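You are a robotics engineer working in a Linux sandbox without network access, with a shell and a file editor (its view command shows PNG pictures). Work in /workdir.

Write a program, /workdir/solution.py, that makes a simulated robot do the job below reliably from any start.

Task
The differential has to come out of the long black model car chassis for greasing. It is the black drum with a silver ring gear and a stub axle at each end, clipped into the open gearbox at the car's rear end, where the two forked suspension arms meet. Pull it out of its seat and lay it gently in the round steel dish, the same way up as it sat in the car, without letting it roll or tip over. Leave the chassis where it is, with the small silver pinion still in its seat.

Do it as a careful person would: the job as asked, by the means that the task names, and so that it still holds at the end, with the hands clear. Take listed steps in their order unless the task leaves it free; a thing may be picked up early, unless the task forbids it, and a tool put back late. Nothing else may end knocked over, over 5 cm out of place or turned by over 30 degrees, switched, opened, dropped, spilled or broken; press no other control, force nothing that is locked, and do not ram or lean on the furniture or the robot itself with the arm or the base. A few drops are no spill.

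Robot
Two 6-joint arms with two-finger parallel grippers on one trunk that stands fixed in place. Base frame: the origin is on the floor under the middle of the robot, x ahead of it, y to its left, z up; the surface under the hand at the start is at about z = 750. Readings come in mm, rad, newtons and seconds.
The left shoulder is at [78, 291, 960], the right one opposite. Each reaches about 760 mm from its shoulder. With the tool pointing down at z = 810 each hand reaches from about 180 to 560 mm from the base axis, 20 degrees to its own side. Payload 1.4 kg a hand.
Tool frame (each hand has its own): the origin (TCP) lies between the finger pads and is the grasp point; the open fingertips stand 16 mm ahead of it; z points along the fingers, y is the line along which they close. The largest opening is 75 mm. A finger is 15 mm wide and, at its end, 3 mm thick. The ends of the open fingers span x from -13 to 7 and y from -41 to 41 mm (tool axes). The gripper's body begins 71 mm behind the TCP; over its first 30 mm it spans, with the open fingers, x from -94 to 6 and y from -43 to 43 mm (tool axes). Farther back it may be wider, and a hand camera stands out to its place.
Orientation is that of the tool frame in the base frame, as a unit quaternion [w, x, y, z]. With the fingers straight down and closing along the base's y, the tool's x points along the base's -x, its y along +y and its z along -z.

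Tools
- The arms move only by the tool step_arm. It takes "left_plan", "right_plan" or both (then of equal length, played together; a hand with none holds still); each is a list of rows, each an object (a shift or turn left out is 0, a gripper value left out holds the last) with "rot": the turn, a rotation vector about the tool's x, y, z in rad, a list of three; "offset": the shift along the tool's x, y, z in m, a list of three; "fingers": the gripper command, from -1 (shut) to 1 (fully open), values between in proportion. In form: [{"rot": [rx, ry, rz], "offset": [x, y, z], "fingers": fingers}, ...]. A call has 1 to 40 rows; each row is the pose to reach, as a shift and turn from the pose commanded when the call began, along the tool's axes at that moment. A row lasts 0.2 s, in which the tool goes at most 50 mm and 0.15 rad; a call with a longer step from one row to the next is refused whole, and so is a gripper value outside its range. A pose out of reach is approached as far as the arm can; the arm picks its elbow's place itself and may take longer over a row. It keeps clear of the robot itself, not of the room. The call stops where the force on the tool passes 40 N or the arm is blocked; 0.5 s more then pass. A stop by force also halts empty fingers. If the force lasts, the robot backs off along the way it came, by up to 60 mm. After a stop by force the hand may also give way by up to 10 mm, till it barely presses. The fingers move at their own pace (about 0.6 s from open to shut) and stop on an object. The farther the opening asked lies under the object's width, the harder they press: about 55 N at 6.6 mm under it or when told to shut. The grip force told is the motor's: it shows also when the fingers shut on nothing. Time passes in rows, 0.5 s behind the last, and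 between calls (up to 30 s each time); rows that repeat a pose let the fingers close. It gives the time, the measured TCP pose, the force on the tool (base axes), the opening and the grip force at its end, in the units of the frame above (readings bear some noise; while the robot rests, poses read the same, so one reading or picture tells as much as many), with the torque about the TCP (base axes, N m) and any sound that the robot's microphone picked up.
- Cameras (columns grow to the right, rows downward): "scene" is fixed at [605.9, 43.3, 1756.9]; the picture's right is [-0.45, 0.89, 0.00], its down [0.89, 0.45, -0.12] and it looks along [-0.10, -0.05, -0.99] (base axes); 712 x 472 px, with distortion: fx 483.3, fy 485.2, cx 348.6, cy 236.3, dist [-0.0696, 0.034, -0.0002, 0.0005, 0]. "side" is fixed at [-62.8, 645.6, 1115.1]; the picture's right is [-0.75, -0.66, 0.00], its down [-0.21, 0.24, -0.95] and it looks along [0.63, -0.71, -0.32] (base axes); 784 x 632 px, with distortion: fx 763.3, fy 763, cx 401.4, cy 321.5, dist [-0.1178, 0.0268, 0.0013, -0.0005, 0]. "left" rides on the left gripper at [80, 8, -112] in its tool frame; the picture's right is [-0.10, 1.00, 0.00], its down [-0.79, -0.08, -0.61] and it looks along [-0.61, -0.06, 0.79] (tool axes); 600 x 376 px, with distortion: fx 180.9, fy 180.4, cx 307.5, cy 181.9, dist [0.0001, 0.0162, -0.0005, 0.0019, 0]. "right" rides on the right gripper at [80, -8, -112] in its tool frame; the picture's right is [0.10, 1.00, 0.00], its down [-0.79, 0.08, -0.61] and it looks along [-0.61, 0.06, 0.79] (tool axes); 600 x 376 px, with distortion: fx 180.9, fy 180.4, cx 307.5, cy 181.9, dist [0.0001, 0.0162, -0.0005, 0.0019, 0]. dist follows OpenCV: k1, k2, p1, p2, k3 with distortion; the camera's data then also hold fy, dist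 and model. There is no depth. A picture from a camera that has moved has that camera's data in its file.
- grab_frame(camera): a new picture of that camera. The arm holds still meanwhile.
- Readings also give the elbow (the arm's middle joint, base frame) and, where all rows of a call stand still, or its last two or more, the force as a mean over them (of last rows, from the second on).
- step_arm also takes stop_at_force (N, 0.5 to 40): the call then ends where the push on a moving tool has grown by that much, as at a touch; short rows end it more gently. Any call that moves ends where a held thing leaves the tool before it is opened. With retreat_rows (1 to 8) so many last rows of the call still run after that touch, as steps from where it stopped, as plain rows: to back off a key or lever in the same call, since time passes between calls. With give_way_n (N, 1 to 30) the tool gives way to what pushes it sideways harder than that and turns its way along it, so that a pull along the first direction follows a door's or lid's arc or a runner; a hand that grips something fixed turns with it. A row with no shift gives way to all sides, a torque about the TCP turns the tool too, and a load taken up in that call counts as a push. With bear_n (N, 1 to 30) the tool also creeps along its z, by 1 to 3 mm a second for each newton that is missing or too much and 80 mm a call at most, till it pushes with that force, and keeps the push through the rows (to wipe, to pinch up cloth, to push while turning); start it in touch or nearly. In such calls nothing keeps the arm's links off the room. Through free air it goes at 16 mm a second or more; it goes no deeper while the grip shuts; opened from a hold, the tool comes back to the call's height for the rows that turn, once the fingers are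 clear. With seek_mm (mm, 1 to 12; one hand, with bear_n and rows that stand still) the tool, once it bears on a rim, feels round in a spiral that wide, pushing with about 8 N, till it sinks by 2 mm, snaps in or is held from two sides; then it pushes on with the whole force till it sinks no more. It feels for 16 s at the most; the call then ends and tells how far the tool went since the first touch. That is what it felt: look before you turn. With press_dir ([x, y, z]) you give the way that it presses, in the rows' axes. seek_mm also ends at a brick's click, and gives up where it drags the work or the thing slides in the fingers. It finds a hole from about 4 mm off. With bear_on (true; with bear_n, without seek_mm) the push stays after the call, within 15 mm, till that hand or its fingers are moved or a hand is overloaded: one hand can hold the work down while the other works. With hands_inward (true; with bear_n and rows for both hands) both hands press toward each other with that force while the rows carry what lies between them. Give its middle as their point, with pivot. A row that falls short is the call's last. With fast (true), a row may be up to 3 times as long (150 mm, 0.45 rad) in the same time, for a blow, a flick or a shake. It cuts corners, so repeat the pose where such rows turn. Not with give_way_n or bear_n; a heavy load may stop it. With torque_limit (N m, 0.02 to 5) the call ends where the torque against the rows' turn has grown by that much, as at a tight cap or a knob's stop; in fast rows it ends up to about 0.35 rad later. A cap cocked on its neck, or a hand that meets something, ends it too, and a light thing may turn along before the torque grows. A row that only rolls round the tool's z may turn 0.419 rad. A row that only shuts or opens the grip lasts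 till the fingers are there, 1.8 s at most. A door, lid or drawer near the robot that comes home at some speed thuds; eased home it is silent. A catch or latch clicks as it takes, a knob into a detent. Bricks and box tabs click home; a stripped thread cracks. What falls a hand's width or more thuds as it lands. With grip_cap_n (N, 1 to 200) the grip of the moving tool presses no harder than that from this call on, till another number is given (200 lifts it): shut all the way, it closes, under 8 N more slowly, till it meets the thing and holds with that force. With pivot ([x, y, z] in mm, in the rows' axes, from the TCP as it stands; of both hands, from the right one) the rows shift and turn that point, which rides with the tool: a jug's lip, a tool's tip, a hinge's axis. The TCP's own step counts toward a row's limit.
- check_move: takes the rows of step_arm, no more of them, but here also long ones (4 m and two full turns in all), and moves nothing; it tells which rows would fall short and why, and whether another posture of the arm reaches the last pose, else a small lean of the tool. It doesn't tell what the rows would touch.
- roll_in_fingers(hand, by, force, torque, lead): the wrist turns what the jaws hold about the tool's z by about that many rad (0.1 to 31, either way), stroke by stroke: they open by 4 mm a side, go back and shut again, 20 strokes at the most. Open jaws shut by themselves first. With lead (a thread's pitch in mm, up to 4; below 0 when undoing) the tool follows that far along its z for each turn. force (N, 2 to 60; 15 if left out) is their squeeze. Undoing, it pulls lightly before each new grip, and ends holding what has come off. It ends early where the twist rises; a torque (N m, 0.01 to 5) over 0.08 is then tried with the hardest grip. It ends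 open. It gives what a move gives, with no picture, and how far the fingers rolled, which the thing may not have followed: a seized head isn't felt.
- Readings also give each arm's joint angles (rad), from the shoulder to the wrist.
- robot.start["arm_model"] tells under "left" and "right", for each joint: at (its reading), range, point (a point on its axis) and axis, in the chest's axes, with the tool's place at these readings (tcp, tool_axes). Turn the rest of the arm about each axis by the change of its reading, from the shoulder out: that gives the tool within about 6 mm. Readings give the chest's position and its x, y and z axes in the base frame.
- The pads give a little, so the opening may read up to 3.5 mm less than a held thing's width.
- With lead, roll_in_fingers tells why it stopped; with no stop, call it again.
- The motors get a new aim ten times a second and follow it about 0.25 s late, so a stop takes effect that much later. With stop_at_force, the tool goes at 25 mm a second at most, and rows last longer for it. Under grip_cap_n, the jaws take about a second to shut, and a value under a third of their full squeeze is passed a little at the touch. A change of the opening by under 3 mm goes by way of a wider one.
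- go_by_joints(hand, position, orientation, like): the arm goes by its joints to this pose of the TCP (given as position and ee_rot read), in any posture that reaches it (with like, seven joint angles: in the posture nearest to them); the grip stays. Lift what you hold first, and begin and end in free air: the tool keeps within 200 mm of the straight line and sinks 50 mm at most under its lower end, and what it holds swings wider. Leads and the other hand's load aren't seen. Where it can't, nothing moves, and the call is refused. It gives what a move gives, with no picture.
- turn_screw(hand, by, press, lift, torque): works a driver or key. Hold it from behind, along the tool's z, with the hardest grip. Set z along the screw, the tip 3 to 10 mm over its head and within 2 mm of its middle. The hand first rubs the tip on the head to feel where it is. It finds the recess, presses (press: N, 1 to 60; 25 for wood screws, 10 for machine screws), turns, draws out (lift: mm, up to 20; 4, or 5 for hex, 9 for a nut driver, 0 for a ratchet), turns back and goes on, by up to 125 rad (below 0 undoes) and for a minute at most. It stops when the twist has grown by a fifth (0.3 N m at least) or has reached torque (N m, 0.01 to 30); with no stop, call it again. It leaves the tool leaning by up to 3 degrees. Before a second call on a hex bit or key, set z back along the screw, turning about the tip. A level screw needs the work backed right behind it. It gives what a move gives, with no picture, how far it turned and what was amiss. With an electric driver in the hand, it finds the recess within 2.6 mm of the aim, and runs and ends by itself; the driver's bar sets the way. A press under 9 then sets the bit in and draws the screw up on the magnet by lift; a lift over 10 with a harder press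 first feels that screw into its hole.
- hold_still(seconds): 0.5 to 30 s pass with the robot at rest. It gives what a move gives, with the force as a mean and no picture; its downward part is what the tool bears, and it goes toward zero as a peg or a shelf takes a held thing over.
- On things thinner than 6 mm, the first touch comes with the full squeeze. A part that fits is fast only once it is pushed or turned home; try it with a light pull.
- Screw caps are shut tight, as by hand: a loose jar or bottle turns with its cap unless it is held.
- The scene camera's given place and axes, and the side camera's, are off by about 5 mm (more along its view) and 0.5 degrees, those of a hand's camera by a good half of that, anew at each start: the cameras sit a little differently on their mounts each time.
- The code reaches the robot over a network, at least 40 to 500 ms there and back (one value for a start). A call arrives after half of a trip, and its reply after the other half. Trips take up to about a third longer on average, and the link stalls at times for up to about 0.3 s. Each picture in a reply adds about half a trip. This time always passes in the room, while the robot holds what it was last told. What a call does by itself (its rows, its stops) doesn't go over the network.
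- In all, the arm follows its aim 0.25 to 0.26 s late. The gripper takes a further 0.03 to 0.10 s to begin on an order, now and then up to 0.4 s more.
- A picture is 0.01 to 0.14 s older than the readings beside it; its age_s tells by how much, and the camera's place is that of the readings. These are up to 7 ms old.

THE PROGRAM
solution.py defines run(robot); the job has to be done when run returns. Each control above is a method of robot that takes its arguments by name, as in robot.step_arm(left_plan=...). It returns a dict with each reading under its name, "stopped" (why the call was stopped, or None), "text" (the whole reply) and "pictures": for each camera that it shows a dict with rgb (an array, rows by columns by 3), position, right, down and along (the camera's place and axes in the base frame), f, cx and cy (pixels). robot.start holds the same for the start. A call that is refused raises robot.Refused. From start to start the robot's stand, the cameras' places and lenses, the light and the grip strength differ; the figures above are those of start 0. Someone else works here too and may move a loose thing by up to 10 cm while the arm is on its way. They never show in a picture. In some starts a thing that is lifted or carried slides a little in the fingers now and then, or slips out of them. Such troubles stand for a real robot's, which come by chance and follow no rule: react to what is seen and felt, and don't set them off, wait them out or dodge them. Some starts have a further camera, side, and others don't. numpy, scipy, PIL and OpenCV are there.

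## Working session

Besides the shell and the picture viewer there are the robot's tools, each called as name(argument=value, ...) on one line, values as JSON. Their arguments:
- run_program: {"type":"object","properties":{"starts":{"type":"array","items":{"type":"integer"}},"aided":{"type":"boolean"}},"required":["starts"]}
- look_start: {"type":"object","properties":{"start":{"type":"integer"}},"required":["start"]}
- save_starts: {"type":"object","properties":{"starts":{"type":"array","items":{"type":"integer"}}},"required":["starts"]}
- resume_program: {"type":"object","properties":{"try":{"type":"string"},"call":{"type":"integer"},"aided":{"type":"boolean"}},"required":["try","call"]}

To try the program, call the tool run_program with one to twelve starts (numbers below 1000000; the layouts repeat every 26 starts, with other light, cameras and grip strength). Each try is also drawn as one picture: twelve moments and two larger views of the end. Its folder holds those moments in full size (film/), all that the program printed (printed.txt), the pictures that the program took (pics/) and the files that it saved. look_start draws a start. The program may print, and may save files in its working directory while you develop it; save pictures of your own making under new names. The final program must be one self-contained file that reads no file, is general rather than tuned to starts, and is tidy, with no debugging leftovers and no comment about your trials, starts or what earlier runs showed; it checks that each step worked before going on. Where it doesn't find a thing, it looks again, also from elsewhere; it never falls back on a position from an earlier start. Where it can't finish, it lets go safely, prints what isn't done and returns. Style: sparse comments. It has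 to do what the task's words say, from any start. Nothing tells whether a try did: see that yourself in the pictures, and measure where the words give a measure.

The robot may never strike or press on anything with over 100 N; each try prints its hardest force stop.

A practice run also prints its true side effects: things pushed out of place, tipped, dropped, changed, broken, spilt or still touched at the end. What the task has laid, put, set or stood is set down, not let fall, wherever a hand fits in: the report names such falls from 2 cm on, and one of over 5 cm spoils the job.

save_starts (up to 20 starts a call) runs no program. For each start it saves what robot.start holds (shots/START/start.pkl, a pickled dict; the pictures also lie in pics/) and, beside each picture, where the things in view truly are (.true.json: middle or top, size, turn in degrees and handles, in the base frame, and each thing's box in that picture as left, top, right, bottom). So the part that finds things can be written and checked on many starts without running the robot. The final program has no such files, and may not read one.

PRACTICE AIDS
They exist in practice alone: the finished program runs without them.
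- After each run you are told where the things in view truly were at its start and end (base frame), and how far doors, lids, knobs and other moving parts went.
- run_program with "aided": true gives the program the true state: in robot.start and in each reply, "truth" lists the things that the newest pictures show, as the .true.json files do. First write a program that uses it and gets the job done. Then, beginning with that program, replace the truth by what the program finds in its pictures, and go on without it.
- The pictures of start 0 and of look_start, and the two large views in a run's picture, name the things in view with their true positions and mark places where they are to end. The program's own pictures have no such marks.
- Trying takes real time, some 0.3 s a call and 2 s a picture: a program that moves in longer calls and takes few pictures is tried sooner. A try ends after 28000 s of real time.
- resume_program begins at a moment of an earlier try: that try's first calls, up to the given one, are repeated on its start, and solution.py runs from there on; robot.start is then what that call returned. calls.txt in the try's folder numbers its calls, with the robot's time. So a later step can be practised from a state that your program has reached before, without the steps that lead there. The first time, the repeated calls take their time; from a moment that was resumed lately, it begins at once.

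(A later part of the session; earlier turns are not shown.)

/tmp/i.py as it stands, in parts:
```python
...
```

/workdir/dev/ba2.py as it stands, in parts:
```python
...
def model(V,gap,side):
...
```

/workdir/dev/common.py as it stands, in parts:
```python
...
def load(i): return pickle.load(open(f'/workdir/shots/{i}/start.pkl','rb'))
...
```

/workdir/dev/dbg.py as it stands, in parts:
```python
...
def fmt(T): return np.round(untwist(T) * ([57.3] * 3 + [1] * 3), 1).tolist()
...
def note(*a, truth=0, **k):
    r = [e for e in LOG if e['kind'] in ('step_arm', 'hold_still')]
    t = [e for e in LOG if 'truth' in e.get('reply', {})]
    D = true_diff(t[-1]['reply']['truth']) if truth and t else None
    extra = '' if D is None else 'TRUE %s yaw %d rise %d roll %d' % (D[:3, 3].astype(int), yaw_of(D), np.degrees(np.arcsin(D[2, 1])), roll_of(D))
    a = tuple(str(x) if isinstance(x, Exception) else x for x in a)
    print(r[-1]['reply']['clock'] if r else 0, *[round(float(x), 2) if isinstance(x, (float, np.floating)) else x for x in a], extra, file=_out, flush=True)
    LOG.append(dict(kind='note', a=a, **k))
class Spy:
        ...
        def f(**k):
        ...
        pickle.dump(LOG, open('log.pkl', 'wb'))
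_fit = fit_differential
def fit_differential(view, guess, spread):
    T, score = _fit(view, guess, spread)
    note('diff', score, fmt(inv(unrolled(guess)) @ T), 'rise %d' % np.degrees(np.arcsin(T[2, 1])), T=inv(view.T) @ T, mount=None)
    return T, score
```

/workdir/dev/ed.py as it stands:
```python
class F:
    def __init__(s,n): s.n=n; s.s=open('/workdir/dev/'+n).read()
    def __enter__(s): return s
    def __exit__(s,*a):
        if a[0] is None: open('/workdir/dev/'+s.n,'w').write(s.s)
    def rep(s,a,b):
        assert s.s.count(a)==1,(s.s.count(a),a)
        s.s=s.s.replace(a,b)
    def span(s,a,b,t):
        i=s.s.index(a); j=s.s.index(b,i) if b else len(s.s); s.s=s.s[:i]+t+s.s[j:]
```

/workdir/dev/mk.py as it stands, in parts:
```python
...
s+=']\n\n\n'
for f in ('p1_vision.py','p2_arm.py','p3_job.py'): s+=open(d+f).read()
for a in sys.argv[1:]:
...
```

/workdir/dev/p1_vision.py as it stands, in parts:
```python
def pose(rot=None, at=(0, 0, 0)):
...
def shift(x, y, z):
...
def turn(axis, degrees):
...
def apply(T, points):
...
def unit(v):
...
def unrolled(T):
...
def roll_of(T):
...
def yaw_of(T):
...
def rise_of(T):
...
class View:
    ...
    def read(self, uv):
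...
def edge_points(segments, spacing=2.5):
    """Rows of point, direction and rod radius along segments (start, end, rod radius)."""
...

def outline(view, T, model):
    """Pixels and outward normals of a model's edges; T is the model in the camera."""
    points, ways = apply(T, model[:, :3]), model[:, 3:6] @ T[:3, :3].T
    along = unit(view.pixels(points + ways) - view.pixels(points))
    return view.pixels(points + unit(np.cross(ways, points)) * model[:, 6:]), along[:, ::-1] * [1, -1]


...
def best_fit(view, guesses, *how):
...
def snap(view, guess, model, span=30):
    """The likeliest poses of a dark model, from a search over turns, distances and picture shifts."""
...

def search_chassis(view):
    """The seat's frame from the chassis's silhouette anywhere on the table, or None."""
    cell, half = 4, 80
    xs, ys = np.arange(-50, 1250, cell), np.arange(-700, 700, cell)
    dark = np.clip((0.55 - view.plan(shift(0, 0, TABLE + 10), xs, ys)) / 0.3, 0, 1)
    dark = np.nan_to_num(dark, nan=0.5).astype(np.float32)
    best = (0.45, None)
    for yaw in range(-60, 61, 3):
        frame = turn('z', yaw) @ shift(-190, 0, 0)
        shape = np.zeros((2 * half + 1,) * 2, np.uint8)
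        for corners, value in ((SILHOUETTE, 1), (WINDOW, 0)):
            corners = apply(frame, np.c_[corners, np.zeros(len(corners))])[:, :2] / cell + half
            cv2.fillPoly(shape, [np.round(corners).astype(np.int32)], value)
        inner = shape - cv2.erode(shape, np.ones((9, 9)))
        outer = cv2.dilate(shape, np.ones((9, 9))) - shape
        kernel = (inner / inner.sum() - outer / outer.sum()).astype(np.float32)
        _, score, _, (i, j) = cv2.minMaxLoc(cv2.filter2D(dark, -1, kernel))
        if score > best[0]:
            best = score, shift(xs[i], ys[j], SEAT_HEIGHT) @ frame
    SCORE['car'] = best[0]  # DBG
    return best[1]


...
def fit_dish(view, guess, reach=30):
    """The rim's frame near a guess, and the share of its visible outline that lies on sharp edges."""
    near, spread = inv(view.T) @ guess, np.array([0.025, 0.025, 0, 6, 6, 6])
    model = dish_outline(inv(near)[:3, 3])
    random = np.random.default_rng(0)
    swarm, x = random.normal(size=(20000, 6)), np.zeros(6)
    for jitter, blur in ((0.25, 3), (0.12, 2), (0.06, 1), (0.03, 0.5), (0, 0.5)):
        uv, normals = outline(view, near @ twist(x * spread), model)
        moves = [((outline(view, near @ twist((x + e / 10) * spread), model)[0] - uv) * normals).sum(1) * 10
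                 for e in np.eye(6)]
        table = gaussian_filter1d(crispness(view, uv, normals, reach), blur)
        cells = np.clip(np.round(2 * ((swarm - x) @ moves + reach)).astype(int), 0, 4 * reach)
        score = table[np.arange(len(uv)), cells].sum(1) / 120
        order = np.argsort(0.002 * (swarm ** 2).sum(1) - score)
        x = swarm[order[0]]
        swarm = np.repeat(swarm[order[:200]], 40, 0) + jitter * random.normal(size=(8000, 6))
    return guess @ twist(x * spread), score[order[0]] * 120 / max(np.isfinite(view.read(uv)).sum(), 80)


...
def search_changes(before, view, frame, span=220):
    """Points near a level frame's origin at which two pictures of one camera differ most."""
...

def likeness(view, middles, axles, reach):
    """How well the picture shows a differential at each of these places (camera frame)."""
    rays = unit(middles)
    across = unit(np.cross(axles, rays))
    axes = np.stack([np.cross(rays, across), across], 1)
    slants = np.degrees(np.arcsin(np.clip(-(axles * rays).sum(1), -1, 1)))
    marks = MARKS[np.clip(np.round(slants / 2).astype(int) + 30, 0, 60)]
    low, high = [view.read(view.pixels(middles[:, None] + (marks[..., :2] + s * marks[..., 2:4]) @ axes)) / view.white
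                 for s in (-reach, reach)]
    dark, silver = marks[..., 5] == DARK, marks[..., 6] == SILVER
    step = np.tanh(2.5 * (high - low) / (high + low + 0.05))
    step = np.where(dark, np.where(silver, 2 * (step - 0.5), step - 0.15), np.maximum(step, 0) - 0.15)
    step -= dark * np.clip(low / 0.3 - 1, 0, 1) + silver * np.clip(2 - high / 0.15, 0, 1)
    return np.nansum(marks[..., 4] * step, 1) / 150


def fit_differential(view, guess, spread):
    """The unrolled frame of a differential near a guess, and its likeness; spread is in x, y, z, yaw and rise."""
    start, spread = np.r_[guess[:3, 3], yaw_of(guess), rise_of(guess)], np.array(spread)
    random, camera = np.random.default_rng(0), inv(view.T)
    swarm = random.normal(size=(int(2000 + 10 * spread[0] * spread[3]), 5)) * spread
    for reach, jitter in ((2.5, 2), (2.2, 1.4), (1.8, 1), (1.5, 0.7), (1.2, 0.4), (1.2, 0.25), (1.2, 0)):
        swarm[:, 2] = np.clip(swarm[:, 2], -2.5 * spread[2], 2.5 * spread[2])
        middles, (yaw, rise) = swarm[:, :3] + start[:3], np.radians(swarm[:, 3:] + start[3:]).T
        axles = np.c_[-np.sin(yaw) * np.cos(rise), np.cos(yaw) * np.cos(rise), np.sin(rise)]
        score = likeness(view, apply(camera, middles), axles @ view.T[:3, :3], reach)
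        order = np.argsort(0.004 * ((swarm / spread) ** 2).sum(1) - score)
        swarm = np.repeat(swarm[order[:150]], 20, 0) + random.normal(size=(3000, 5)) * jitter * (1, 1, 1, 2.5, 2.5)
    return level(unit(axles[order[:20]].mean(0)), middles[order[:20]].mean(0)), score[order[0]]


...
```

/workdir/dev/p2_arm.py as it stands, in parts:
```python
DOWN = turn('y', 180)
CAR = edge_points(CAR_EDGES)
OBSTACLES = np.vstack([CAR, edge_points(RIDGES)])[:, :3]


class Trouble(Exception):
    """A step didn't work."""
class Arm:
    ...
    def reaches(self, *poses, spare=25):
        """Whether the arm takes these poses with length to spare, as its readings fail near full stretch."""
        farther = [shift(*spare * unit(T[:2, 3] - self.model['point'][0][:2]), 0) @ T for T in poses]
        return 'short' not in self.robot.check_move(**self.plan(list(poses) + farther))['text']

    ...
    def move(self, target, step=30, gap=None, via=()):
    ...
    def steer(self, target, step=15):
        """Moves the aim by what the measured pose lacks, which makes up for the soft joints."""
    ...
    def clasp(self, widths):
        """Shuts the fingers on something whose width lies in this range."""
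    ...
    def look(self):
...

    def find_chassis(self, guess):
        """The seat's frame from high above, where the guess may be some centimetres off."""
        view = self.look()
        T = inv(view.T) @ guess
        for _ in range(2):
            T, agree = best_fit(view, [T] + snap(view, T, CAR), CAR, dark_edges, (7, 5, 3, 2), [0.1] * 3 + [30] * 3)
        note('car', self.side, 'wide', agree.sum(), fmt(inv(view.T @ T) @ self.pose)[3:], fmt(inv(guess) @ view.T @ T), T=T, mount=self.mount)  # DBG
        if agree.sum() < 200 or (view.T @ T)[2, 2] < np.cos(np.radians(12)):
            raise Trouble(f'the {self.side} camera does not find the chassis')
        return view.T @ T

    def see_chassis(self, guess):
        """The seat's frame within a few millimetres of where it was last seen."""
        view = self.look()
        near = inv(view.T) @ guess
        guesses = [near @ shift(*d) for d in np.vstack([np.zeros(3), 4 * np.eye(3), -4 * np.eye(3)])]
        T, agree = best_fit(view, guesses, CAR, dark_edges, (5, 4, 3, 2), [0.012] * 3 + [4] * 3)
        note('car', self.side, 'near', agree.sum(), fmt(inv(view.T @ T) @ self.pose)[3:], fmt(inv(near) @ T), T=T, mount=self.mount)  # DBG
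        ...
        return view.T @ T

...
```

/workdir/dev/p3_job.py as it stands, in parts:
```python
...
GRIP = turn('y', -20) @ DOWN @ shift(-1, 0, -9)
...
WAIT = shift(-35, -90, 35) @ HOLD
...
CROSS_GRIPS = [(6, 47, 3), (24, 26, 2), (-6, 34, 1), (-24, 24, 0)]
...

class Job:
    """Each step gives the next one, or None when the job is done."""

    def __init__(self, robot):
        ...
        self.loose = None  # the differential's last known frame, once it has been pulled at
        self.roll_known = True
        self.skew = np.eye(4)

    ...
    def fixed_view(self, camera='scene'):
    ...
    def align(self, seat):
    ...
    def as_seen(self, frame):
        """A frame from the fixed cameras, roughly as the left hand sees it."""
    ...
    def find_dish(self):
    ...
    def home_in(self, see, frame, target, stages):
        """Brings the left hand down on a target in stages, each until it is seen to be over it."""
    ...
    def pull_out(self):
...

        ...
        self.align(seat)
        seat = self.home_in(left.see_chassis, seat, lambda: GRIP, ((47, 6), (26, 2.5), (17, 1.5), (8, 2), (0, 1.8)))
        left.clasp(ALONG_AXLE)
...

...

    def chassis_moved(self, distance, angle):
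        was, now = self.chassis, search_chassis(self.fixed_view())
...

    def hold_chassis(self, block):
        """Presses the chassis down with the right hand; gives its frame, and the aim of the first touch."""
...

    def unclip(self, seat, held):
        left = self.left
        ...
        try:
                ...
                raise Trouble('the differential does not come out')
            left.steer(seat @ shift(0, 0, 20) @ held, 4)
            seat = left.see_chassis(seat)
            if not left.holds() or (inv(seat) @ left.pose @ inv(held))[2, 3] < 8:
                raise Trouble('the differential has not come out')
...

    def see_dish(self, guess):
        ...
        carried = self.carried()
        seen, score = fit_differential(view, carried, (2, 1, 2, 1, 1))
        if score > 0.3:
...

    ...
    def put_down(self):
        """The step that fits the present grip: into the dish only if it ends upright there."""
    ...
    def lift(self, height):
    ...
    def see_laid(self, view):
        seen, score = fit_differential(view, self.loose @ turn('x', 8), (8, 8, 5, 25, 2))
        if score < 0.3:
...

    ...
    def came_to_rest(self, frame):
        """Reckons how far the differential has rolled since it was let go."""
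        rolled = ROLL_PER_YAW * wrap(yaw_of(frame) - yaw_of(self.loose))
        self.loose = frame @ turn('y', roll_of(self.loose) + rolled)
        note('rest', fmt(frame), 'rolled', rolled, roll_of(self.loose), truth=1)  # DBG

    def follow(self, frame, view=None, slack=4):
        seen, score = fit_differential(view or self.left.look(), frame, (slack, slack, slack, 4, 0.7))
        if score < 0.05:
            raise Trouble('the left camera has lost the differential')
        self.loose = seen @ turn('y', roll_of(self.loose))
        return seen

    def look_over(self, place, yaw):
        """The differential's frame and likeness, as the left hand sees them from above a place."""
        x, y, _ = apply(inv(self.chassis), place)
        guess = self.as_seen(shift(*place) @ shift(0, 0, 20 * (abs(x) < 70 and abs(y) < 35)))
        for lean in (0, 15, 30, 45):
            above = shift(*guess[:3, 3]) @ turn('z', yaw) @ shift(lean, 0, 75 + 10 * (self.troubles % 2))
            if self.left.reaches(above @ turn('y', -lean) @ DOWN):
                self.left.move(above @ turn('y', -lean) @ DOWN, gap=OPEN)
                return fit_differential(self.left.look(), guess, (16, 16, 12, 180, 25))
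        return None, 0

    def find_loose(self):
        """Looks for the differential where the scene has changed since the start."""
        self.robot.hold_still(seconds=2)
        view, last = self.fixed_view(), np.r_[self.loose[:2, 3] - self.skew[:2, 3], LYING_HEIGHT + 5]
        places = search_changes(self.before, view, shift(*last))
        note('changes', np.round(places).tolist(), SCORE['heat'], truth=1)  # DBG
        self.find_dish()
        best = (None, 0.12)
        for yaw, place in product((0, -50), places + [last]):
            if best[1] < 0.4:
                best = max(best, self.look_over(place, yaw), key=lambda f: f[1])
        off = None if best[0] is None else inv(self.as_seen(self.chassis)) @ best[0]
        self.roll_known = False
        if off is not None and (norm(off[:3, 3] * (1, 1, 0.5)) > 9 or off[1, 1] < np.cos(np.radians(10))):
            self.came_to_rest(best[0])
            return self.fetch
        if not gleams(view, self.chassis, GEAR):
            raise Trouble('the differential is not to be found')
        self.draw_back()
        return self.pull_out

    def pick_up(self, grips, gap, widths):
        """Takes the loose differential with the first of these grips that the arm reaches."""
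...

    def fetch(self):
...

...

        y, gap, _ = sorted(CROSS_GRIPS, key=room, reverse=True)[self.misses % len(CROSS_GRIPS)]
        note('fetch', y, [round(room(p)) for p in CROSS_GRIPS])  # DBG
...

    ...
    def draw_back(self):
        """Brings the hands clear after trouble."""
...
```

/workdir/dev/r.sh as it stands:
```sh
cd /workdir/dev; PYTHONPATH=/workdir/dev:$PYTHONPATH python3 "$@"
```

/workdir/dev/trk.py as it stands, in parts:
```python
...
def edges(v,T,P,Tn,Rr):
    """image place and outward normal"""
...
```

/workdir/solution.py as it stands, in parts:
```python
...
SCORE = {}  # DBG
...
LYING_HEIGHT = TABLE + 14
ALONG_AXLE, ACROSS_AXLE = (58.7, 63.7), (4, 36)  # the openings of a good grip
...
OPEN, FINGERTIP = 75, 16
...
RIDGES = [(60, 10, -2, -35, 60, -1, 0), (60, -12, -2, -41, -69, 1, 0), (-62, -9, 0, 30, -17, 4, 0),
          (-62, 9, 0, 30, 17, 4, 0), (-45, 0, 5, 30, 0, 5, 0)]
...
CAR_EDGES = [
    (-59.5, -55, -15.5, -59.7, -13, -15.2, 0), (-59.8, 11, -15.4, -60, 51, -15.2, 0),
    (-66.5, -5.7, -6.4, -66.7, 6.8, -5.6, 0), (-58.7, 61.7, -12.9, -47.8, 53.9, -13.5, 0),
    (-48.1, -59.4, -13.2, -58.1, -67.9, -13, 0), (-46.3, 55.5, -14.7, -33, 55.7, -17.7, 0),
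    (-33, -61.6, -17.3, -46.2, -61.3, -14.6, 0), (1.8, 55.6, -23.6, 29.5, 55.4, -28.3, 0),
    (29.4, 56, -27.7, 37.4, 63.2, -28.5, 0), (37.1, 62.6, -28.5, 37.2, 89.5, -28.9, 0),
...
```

```bash
cd /workdir/dev; for i in 1_vision 2_arm 3_job; do cp p$i.py p${i%%_*}_d.py; done; cat > /tmp/e.py <<'E'
from ed import F
with F('p1_vision.py') as f:
    f.rep('''def search_chassis(view):''','''def fit_chassis(view, guess):
    """The seat's frame from high above, or None; the guess may be some centimetres off."""
    T = inv(view.T) @ guess
    for _ in range(2):
        T, agree = best_fit(view, [T] + snap(view, T, CAR), CAR, dark_edges, (7, 5, 3, 2), [0.1] * 3 + [30] * 3)
    note('car', 'any', 'wide', agree.sum(), fmt(inv(guess) @ view.T @ T), T=T)  # DBG
    return view.T @ T if agree.sum() > 165 and (view.T @ T)[2, 2] > np.cos(np.radians(12)) else None


def search_chassis(view):''')
    f.rep('''def outline(view, T, model):''','''CAR = edge_points(CAR_EDGES)
OBSTACLES = np.vstack([CAR, edge_points(RIDGES)])[:, :3]


def outline(view, T, model):''')
    f.rep('''def likeness(view, middles, axles, reach):
    """How well the picture shows a differential at each of these places (camera frame)."""
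''','''def likeness(view, middles, axles, reach):
    """How well the picture shows a differential at each of these places."""
    middles, axles = apply(inv(view.T), middles), axles @ view.T[:3, :3]
''')
    f.rep('def fit_differential(view, guess, spread):','def fit_differential(views, guess, spread):')
    f.rep('''    random, camera = np.random.default_rng(0), inv(view.T)
''','''    random = np.random.default_rng(0)
''')
    f.rep('score = likeness(view, apply(camera, middles), axles @ view.T[:3, :3], reach)','score = np.mean([likeness(view, middles, axles, reach) for view in views], 0)')
with F('p2_arm.py') as f:
    f.rep('''CAR = edge_points(CAR_EDGES)
OBSTACLES = np.vstack([CAR, edge_points(RIDGES)])[:, :3]
''','')
    f.span('    def find_chassis(self, guess):','    def see_chassis','''    def find_chassis(self, guess):
        seat = fit_chassis(self.look(), guess)
        if seat is None:
            raise Trouble(f'the {self.side} camera does not find the chassis')
        return seat

''')
    f.rep('''        """Whether the arm takes these poses with length to spare, as its readings fail near full stretch."""
        farther = [shift(*spare * unit(T[:2, 3] - self.model['point'][0][:2]), 0) @ T for T in poses]
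''','''        """Whether the arm takes these poses with length and turn to spare; its readings fail near full stretch."""
        farther = [shift(*spare * unit(T[:2, 3] - self.model['point'][0][:2]), 0) @ T @ turn('z', angle)
                   for T, angle in zip(poses, (6, -6))]
''')
with F('p3_job.py') as f:
    f.rep('''        self.roll_known = True
''','''        self.perch = np.eye(4)  # its frame from the seat's, while it is on the car
        self.roll_known = True
''')
    f.span('        seat = self.home_in(left.see_chassis, seat, lambda: GRIP','    def chassis_moved','''        grip = unrolled(self.perch) @ GRIP
        seat = self.home_in(left.see_chassis, seat, lambda: grip, ((47, 6), (26, 2.5), (17, 1.5), (8, 2), (0, 1.8)))
        left.clasp(ALONG_AXLE)
        seat = left.see_chassis(seat)
        note('GRIP', left.gap, fmt(inv(seat) @ left.pose @ inv(grip)), truth=1)  # DBG
        grip = inv(seat) @ left.pose

        if self.chassis_moved(10, 4):
            raise Trouble('the chassis has been moved')
        block, touch = self.hold_chassis(block)
        self.loose = seat @ self.perch
        seat = self.unclip(seat, grip)
        self.held, self.misses = inv(self.perch) @ grip, 0
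        right.move(block @ shift(0, -30, 0) @ WAIT, via=[(touch, 5), (shift(-10, -10, 18) @ touch, 6)])
        left.steer(seat @ shift(0, 0, 35 - self.perch[2, 3]) @ grip, 6)
        self.align(left.see_chassis(seat))
        return self.put_down()

''')
    f.rep('def unclip(self, seat, held):','def unclip(self, seat, grip):')
    f.rep('left.steer(seat @ shift(0, 0, 20) @ held, 4)','left.steer(seat @ shift(0, 0, 20) @ grip, 4)')
    f.rep('(inv(seat) @ left.pose @ inv(held))[2, 3] < 8','(inv(seat) @ left.pose @ inv(grip))[2, 3] < 8')
    f.rep('fit_differential(view, carried,','fit_differential([view], carried,')
    f.rep('fit_differential(view, self.loose @','fit_differential([view], self.loose @')
    f.rep('''        self.loose = frame @ turn('y', roll_of(self.loose) + rolled)
''','''        self.loose, self.perch = frame @ turn('y', roll_of(self.loose) + rolled), None
''')
    f.span('    def follow(self','    def pick_up','''    def follow(self, frame, view=None, slack=4):
        """The differential's frame near a guess; on the black car, by way of the chassis's edges."""
        if self.perch is None:
            seen, score = fit_differential([view or self.left.look()], frame, (slack, slack, slack, 4, 0.7))
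            if score < 0.05:
                raise Trouble('the left camera has lost the differential')
        else:
            see = self.left.find_chassis if slack > 10 else self.left.see_chassis
            seen = see(frame @ inv(unrolled(self.perch))) @ unrolled(self.perch)
        self.loose = seen @ turn('y', roll_of(self.loose))
        return seen

    def look_over(self, place, yaw):
        """A view of a place from above with the left hand so turned, or None if that is out of reach."""
        for lean in (0, 15, 30, 45):
            above = shift(*place) @ turn('z', yaw) @ shift(lean, 0, 75 + 10 * (self.troubles % 2))
            if self.left.reaches(above @ turn('y', -lean) @ DOWN):
                self.left.move(above @ turn('y', -lean) @ DOWN, gap=OPEN)
                return self.left.look()
        return None

    def find_loose(self):
        """Looks for the differential where the scene has changed since the start."""
        self.robot.hold_still(seconds=2)
        last = np.r_[self.loose[:2, 3] - self.skew[:2, 3], LYING_HEIGHT + 5]
        places = search_changes(self.before, self.fixed_view(), shift(*last))
        note('changes', np.round(places).tolist(), SCORE['heat'], truth=1)  # DBG
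        self.find_dish()
        self.roll_known = False
        seat = self.as_seen(self.chassis)
        found, score = seat, 0.15
        for yaw, place in product((0, -50), places + [last]):
            guess = self.as_seen(shift(*place) @ shift(0, 0, 20 * on_car(apply(inv(self.chassis), place))))
            view = self.look_over(guess[:3, 3], yaw) if score < 0.4 else None
            if view is not None:
                found, score = max((found, score), fit_differential([view], guess, (16, 16, 12, 180, 25)), key=lambda f: f[1])
        if on_car((inv(seat) @ found)[:3, 3]):
            return self.inspect_car(found)
        self.came_to_rest(found)
        return self.fetch

    def inspect_car(self, guess):
        """Finds how the differential lies on the car, from views that the chassis's edges tie together."""
        seat, views = self.as_seen(self.chassis), []
        for yaw in (45, 0, -30, -60):
            view = self.look_over(guess[:3, 3], yaw)
            seen = view and fit_chassis(view, seat)
            if seen is not None:
                view.T = inv(seen) @ view.T
                views.append(view)
        note('views', [v.T for v in views] and '', views=views, guess=inv(seat) @ guess)  # DBG
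        if not views:
            raise Trouble('the left camera does not find the chassis')
        perch, score = fit_differential(views, inv(seat) @ guess, (12, 12, 8, 180, 20))
        note('PERCH', len(views), score, perch[:3, 3].round(1), yaw_of(perch), rise_of(perch), truth=2)  # DBG
        if score < 0.03:
            raise Trouble('the differential is not to be found')
        self.perch = perch @ turn('y', roll_of(self.loose))
        self.loose = seat @ self.perch
        if norm(perch[:3, 3]) > 14 or perch[1, 1] < np.cos(np.radians(25)) or self.misses % 2:
            return self.fetch
        self.misses += 1
        self.draw_back()
        return self.pull_out

''')
    f.rep('''class Job:
''','''def on_car(place):
    return place[0] > -68 and abs(place[1]) < 55


class Job:
''')
with F('dbg.py') as f:
    f.span('_fit = fit_differential',None,'''_fit = fit_differential
def fit_differential(views, guess, spread):
    T, score = _fit(views, guess, spread)
    note('diff', score, fmt(inv(unrolled(guess)) @ T), 'rise %d' % np.degrees(np.arcsin(T[2, 1])), T=inv(views[0].T) @ T, mount=None)
    return T, score
CYCLES = globals().get('CYCLES', 0)
_carry = Job.carry
def carry(self, place, lay):
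    global CYCLES
    left = self.left
    if CYCLES and left.widths == ALONG_AXLE:
        CYCLES -= 1; self.troubles = 0
        rg = np.random.default_rng(int(left.pose[0, 3] * 100))
        seat = self.as_seen(self.chassis); d = rg.choice([0, 0, 4, 8, 12, 16, 22, 30, 40])
        self.lift(seat[2, 3] + 38)
        for _ in range(2): left.steer(seat @ shift(-d, rg.normal() * 1.5, 35 if d else 26) @ unrolled(np.eye(4)) @ GRIP, 9)
        left.grip(left.gap + 7); left.grip(left.gap)
        note('DROP', d)
        raise Trouble('forced')
    return _carry(self, place, lay)
Job.carry = carry
''')
    f.rep('''    extra = '' if D''','''    if truth == 2 and D is not None:
        c = [q for e in t for q in e['reply']['truth'] if q['name'] == 'pinion in its bearings'][-1]['centre']
        D = shift(26 - c[0], -1 - c[1], -782) @ D; k['true'] = D
    extra = '' if D''')
    f.rep("D[:3, 3].astype(int)","D[:3, 3].round().astype(int)")
E
bash r.sh /tmp/e.py; python3 mk.py CYCLES=5; python3 -c "import ast;ast.parse(open('/workdir/solution.py').read())"; grep -n "pivot" /workdir/shots/*/pics/*scene.true.json | head -2 | cut -c1-200; python3 - <<'E'
import pickle
L=pickle.load(open('/workdir/runs/032_start84/log.pkl','rb'))
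for q in L[0]['reply']['truth']:
    if q['name'] in('crown gear','pinion in its bearings','differential'): print(q)
E
```

```text
/workdir/shots/0/pics/000_scene.true.json:1:{"time_s": 0.0, "things": [{"name": "model car chassis", "centre": [642.0, 70.0, 766.0], "size": [185.0, 508.0, 32.0], "yaw": -90.0, "tilt": 0, "foot_top_z"
/workdir/shots/1/pics/000_scene.true.json:1:{"time_s": 0.0, "things": [{"name": "model car chassis", "centre": [592.0, 20.0, 766.0], "size": [185.0, 508.0, 32.0], "yaw": -90.0, "tilt": 0, "foot_top_z"
{'name': 'crown gear', 'centre': [456.0, 75.0, 782.0], 'handles': [[456.0, 72.0, 794.0]], 'moves': 'turns', 'axis': [0.0, -1.0, 0.0], 'pivot': [456.0, 72.0, 782.0], 'now': -0.0, 'shut_open': [0.0, 360.0]}
{'name': 'differential', 'centre': [456.0, 72.0, 782.0], 'size': [36.0, 12.0, 12.0], 'yaw': -90.0, 'tilt': 0, 'foot_top_z': [776.0, 788.0]}
{'name': 'pinion in its bearings', 'centre': [482.0, 71.0, 782.0], 'size': [11.0, 9.0, 11.0], 'yaw': -90.0, 'tilt': 0, 'foot_top_z': [776.0, 788.0]}
```

```bash
cd /workdir/dev; cat > /tmp/e.py <<'E'
from ed import F
with F('p3_job.py') as f:
    f.rep("note('views', [v.T for v in views] and '', views=views,","note('views', views=[(v.lens, v.T, v.hidden) for v in views],")
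    f.rep("[self.misses % len(CROSS_GRIPS)]","[self.misses // 2 % len(CROSS_GRIPS)]")
E
bash r.sh /tmp/e.py; python3 mk.py CYCLES=5; cat > n2.sh <<'E'
for r in "$@"; do echo "== $r"; grep "DROP\|TROUBLE\|PERCH\|GRIP\|fetch\|clasped\|ROLL\| end \| !! " /workdir/runs/$r/notes.txt | grep -v "TROUBLE forced\|joint 3 at its end" | sed 's/the commanded pose is now the measured one//; s,the left arm stopped in ,,; s,(left hand): the ,,' | cut -c1-130; done
E
```

```text
(no output)
```

run_program(starts=[67,85,87], aided=true)

```text
start 67: the program ran to its end; ended at 1266 s after 772 calls; force stops 0; side effects: differential tipped; picture: runs/033_start67/film.png
truly, at the start (base frame, mm): model car chassis middle [642.0, 20.0, 766.0], turned -90.0 degrees; steel parts dish middle [330.0, 200.0, 760.0], turned -90.0 degrees; steel washer middle [327.0, 226.0, 755.0], turned -50.0 degrees; steel washer middle [348.0, 222.0, 755.0], turned -90.0 degrees; left suspension arm middle [453.0, 67.0, 777.0], turned to -0.0 degrees (shut 0.0, open 22.0); right suspension arm middle [452.0, -29.0, 779.0], turned to -0.0 degrees (shut 0.0, open 22.0); crown gear middle [456.0, 25.0, 782.0], turned to -0.0 degrees (shut 0.0, open 360.0); differential middle [456.0, 22.0, 782.0], turned -90.0 degrees; pinion shaft middle [481.0, 21.0, 782.0], turned to -0.0 degrees (shut 0.0, open 360.0); pinion in its bearings middle [482.0, 21.0, 782.0], turned -90.0 degrees; 2 mm black hex key middle [600.0, 125.0, 751.0], turned -102.0 degrees; small screwdriver middle [536.0, 364.0, 758.0], turned 7.0 degrees; 3 mm silver hex key middle [512.0, 409.0, 751.0], turned -10.0 degrees; white cap middle [610.0, 311.0, 758.0], turned 39.0 degrees; thread lock tube middle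 [629.0, 288.0, 756.0], turned 39.0 degrees; drive shaft middle [528.0, -340.0, 753.0], turned -94.0 degrees
truly, at the end (base frame, mm): model car chassis middle [640.0, 19.0, 766.0], turned -89.0 degrees; steel parts dish middle [330.0, 200.0, 760.0], turned -90.0 degrees; steel washer middle [327.0, 226.0, 755.0], turned -50.0 degrees; crown gear middle [334.0, 205.0, 769.0], turned to -177.1 degrees (shut 0.0, open 360.0); steel washer middle [348.0, 222.0, 755.0], turned -90.0 degrees; differential middle [334.0, 202.0, 768.0], turned -90.0 degrees; small screwdriver middle [536.0, 364.0, 758.0], turned 7.0 degrees; right suspension arm middle [450.0, -33.0, 779.0], turned to -0.0 degrees (shut 0.0, open 22.0); 3 mm silver hex key middle [512.0, 409.0, 751.0], turned -10.0 degrees; pinion shaft middle [479.0, 17.0, 782.0], turned to 9.9 degrees (shut 0.0, open 360.0); pinion in its bearings middle [480.0, 17.0, 782.0], turned -89.0 degrees; hub carrier middle [468.0, -414.0, 766.0], turned -70.0 degrees; drive shaft middle [528.0, -340.0, 753.0], turned -94.0 degrees; left suspension arm middle [450.0, 63.0, 777.0], turned to -0.0 degrees (shut 0.0, open 22.0); drive shaft middle [550.0, -340.0, 753.0], turned -84.0 degrees; parts scale tare button middle [479.0, 595.0, 769.0], slid to -0.0 (shut 0.0, open 2.0)
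truly, parts that move: left suspension arm turns from 0 (shut) to 22 (open) degrees: -0 at the start, -0 to -0 on the way, -0 at the end; right suspension arm turns from 0 (shut) to 22 (open) degrees: -0 at the start, -0 to -0 on the way, -0 at the end; crown gear turns from 0 (shut) to 360 (open) degrees: -0 at the start, -177.1 to 0.4 on the way, -177.1 at the end; pinion shaft turns from 0 (shut) to 360 (open) degrees: -0 at the start, -0 to 9.9 on the way, 9.9 at the end; parts scale tare button slides from 0 (shut) to 2 (open) mm: -0 at the start, -0 to -0 on the way, -0 at the end
Trying again, as the differential has not come out.
Trying again, as forced.
Trying again, as the left arm stopped in row 4 (left hand): the held thing left the tool.
Trying again, as forced.
Trying again, as forced.
Trying again, as forced.
Trying again, as forced.
The differential lies in the dish.

start 85: the program ran to its end; ended at 1350 s after 986 calls; force stops 0; side effects: differential tipped; picture: runs/033_start85/film.png
truly, at the start (base frame, mm): model car chassis middle [592.0, 20.0, 766.0], turned -90.0 degrees; steel parts dish middle [280.0, 200.0, 760.0], turned -90.0 degrees; steel washer middle [298.0, 222.0, 755.0], turned -90.0 degrees; right suspension arm middle [402.0, -28.0, 779.0], turned to -0.0 degrees (shut 0.0, open 22.0); left suspension arm middle [403.0, 67.0, 777.0], turned to -0.0 degrees (shut 0.0, open 22.0); steel washer middle [277.0, 226.0, 755.0], turned -50.0 degrees; crown gear middle [406.0, 25.0, 782.0], turned to -0.0 degrees (shut 0.0, open 360.0); differential middle [406.0, 22.0, 782.0], turned -90.0 degrees; pinion shaft middle [431.0, 21.0, 782.0], turned to -0.0 degrees (shut 0.0, open 360.0); pinion in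 its bearings middle [432.0, 21.0, 782.0], turned -90.0 degrees; 2 mm black hex key middle [550.0, 125.0, 751.0], turned -102.0 degrees; small screwdriver middle [485.0, 364.0, 758.0], turned 7.0 degrees; white cap middle [560.0, 311.0, 758.0], turned 39.0 degrees; 3 mm silver hex key middle [462.0, 409.0, 751.0], turned -10.0 degrees; thread lock tube middle [579.0, 288.0, 756.0], turned 39.0 degrees; drive shaft middle [478.0, -340.0, 753.0], turned -94.0 degrees
truly, at the end (base frame, mm): model car chassis middle [588.0, 23.0, 766.0], turned -87.0 degrees; steel parts dish middle [280.0, 200.0, 760.0], turned -90.0 degrees; steel washer middle [277.0, 226.0, 755.0], turned -50.0 degrees; steel washer middle [298.0, 222.0, 755.0], turned -90.0 degrees; crown gear middle [289.0, 197.0, 769.0], turned to 63.0 degrees (shut 0.0, open 360.0); differential middle [287.0, 196.0, 768.0], turned -149.0 degrees; small screwdriver middle [485.0, 364.0, 758.0], turned 7.0 degrees; 3 mm silver hex key middle [462.0, 409.0, 751.0], turned -10.0 degrees; right suspension arm middle [400.0, -35.0, 779.0], turned to -0.0 degrees (shut 0.0, open 22.0); wheel nut middle [415.0, -415.0, 780.0], turned -70.0 degrees; drive shaft middle [478.0, -340.0, 753.0], turned -94.0 degrees; hub carrier middle [418.0, -414.0, 766.0], turned -70.0 degrees; drive shaft middle [500.0, -340.0, 753.0], turned -84.0 degrees; pinion shaft middle [427.0, 16.0, 782.0], turned to 3.1 degrees (shut 0.0, open 360.0); pinion in its bearings middle [428.0, 16.0, 782.0], turned -87.0 degrees; wheel nut middle [415.0, -460.0, 780.0], turned -120.0 degrees
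truly, parts that move: right suspension arm turns from 0 (shut) to 22 (open) degrees: -0 at the start, -0 to -0 on the way, -0 at the end; left suspension arm turns from 0 (shut) to 22 (open) degrees: -0 at the start, -0 to -0 on the way, -0 at the end; crown gear turns from 0 (shut) to 360 (open) degrees: -0 at the start, -3 to 63 on the way, 63 at the end; pinion shaft turns from 0 (shut) to 360 (open) degrees: -0 at the start, -0.1 to 3.1 on the way, 3.1 at the end; parts scale tare button slides from 0 (shut) to 2 (open) mm: -0 at the start, -0 to -0 on the way, -0 at the end
Trying again, as forced.
Trying again, as forced.
Trying again, as forced.
Trying again, as forced.
Trying again, as forced.
The differential lies in the dish.

start 87: the program ran to its end; ended at 2117 s after 1153 calls; force stops 0; side effects: differential tipped; picture: runs/033_start87/film.png
truly, at the start (base frame, mm): model car chassis middle [642.0, 70.0, 766.0], turned -90.0 degrees; steel parts dish middle [330.0, 250.0, 760.0], turned -90.0 degrees; steel washer middle [348.0, 272.0, 755.0], turned -90.0 degrees; steel washer middle [327.0, 276.0, 755.0], turned -50.0 degrees; left suspension arm middle [453.0, 117.0, 777.0], turned to -0.0 degrees (shut 0.0, open 22.0); right suspension arm middle [452.0, 21.0, 779.0], turned to -0.0 degrees (shut 0.0, open 22.0); crown gear middle [456.0, 75.0, 782.0], turned to -0.0 degrees (shut 0.0, open 360.0); differential middle [456.0, 72.0, 782.0], turned -90.0 degrees; pinion shaft middle [481.0, 71.0, 782.0], turned to -0.0 degrees (shut 0.0, open 360.0); pinion in its bearings middle [482.0, 71.0, 782.0], turned -90.0 degrees; small screwdriver middle [536.0, 414.0, 758.0], turned 7.0 degrees; drive shaft middle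 [528.0, -290.0, 753.0], turned -94.0 degrees; hub carrier middle [468.0, -364.0, 766.0], turned -70.0 degrees; 2 mm black hex key middle [600.0, 175.0, 751.0], turned -102.0 degrees; drive shaft middle [550.0, -290.0, 753.0], turned -84.0 degrees; 3 mm silver hex key middle [512.0, 459.0, 751.0], turned -10.0 degrees
truly, at the end (base frame, mm): model car chassis middle [659.0, 61.0, 766.0], turned -89.0 degrees; steel parts dish middle [330.0, 250.0, 760.0], turned -90.0 degrees; crown gear middle [334.0, 254.0, 769.0], turned to -163.2 degrees (shut 0.0, open 360.0); steel washer middle [327.0, 276.0, 755.0], turned -50.0 degrees; differential middle [334.0, 251.0, 768.0], turned -92.0 degrees; steel washer middle [348.0, 272.0, 755.0], turned -90.0 degrees; small screwdriver middle [536.0, 414.0, 758.0], turned 7.0 degrees; 3 mm silver hex key middle [512.0, 459.0, 751.0], turned -10.0 degrees; hub carrier middle [468.0, -364.0, 766.0], turned -70.0 degrees; drive shaft middle [528.0, -290.0, 753.0], turned -94.0 degrees; left suspension arm middle [469.0, 105.0, 777.0], turned to -0.0 degrees (shut 0.0, open 22.0); right suspension arm middle [470.0, 9.0, 779.0], turned to -0.0 degrees (shut 0.0, open 22.0); drive shaft middle [550.0, -290.0, 753.0], turned -84.0 degrees; white cap middle [610.0, 361.0, 758.0], turned 39.0 degrees; pinion shaft middle [498.0, 59.0, 782.0], turned to 2.7 degrees (shut 0.0, open 360.0); pinion in its bearings middle [499.0, 59.0, 782.0], turned -89.0 degrees
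truly, parts that move: left suspension arm turns from 0 (shut) to 22 (open) degrees: -0 at the start, -0 to -0 on the way, -0 at the end; right suspension arm turns from 0 (shut) to 22 (open) degrees: -0 at the start, -0 to -0 on the way, -0 at the end; crown gear turns from 0 (shut) to 360 (open) degrees: -0 at the start, -163.2 to 10.9 on the way, -163.2 at the end; pinion shaft turns from 0 (shut) to 360 (open) degrees: -0 at the start, -0 to 3.2 on the way, 2.7 at the end; tester switch slides from 0 (shut) to 10 (open) mm: 0 at the start, 0 to 0 on the way, 0 at the end; parts scale tare button slides from 0 (shut) to 2 (open) mm: -0 at the start, -0 to -0 on the way, -0 at the end
Trying again, as the left arm stopped in row 4 (left hand): the held thing left the tool.
Trying again, as forced.
Trying again, as the fingers have missed their hold.
Trying again, as the fingers have missed their hold.
Trying again, as forced.
Trying again, as forced.
Trying again, as forced.
Trying again, as forced.
Trying again, as the left arm stopped in row 8 (left hand): the held thing left the tool.
Trying again, as the left arm stopped in row 8 (left hand): the held thing left the tool.
The differential lies in the dish.
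```

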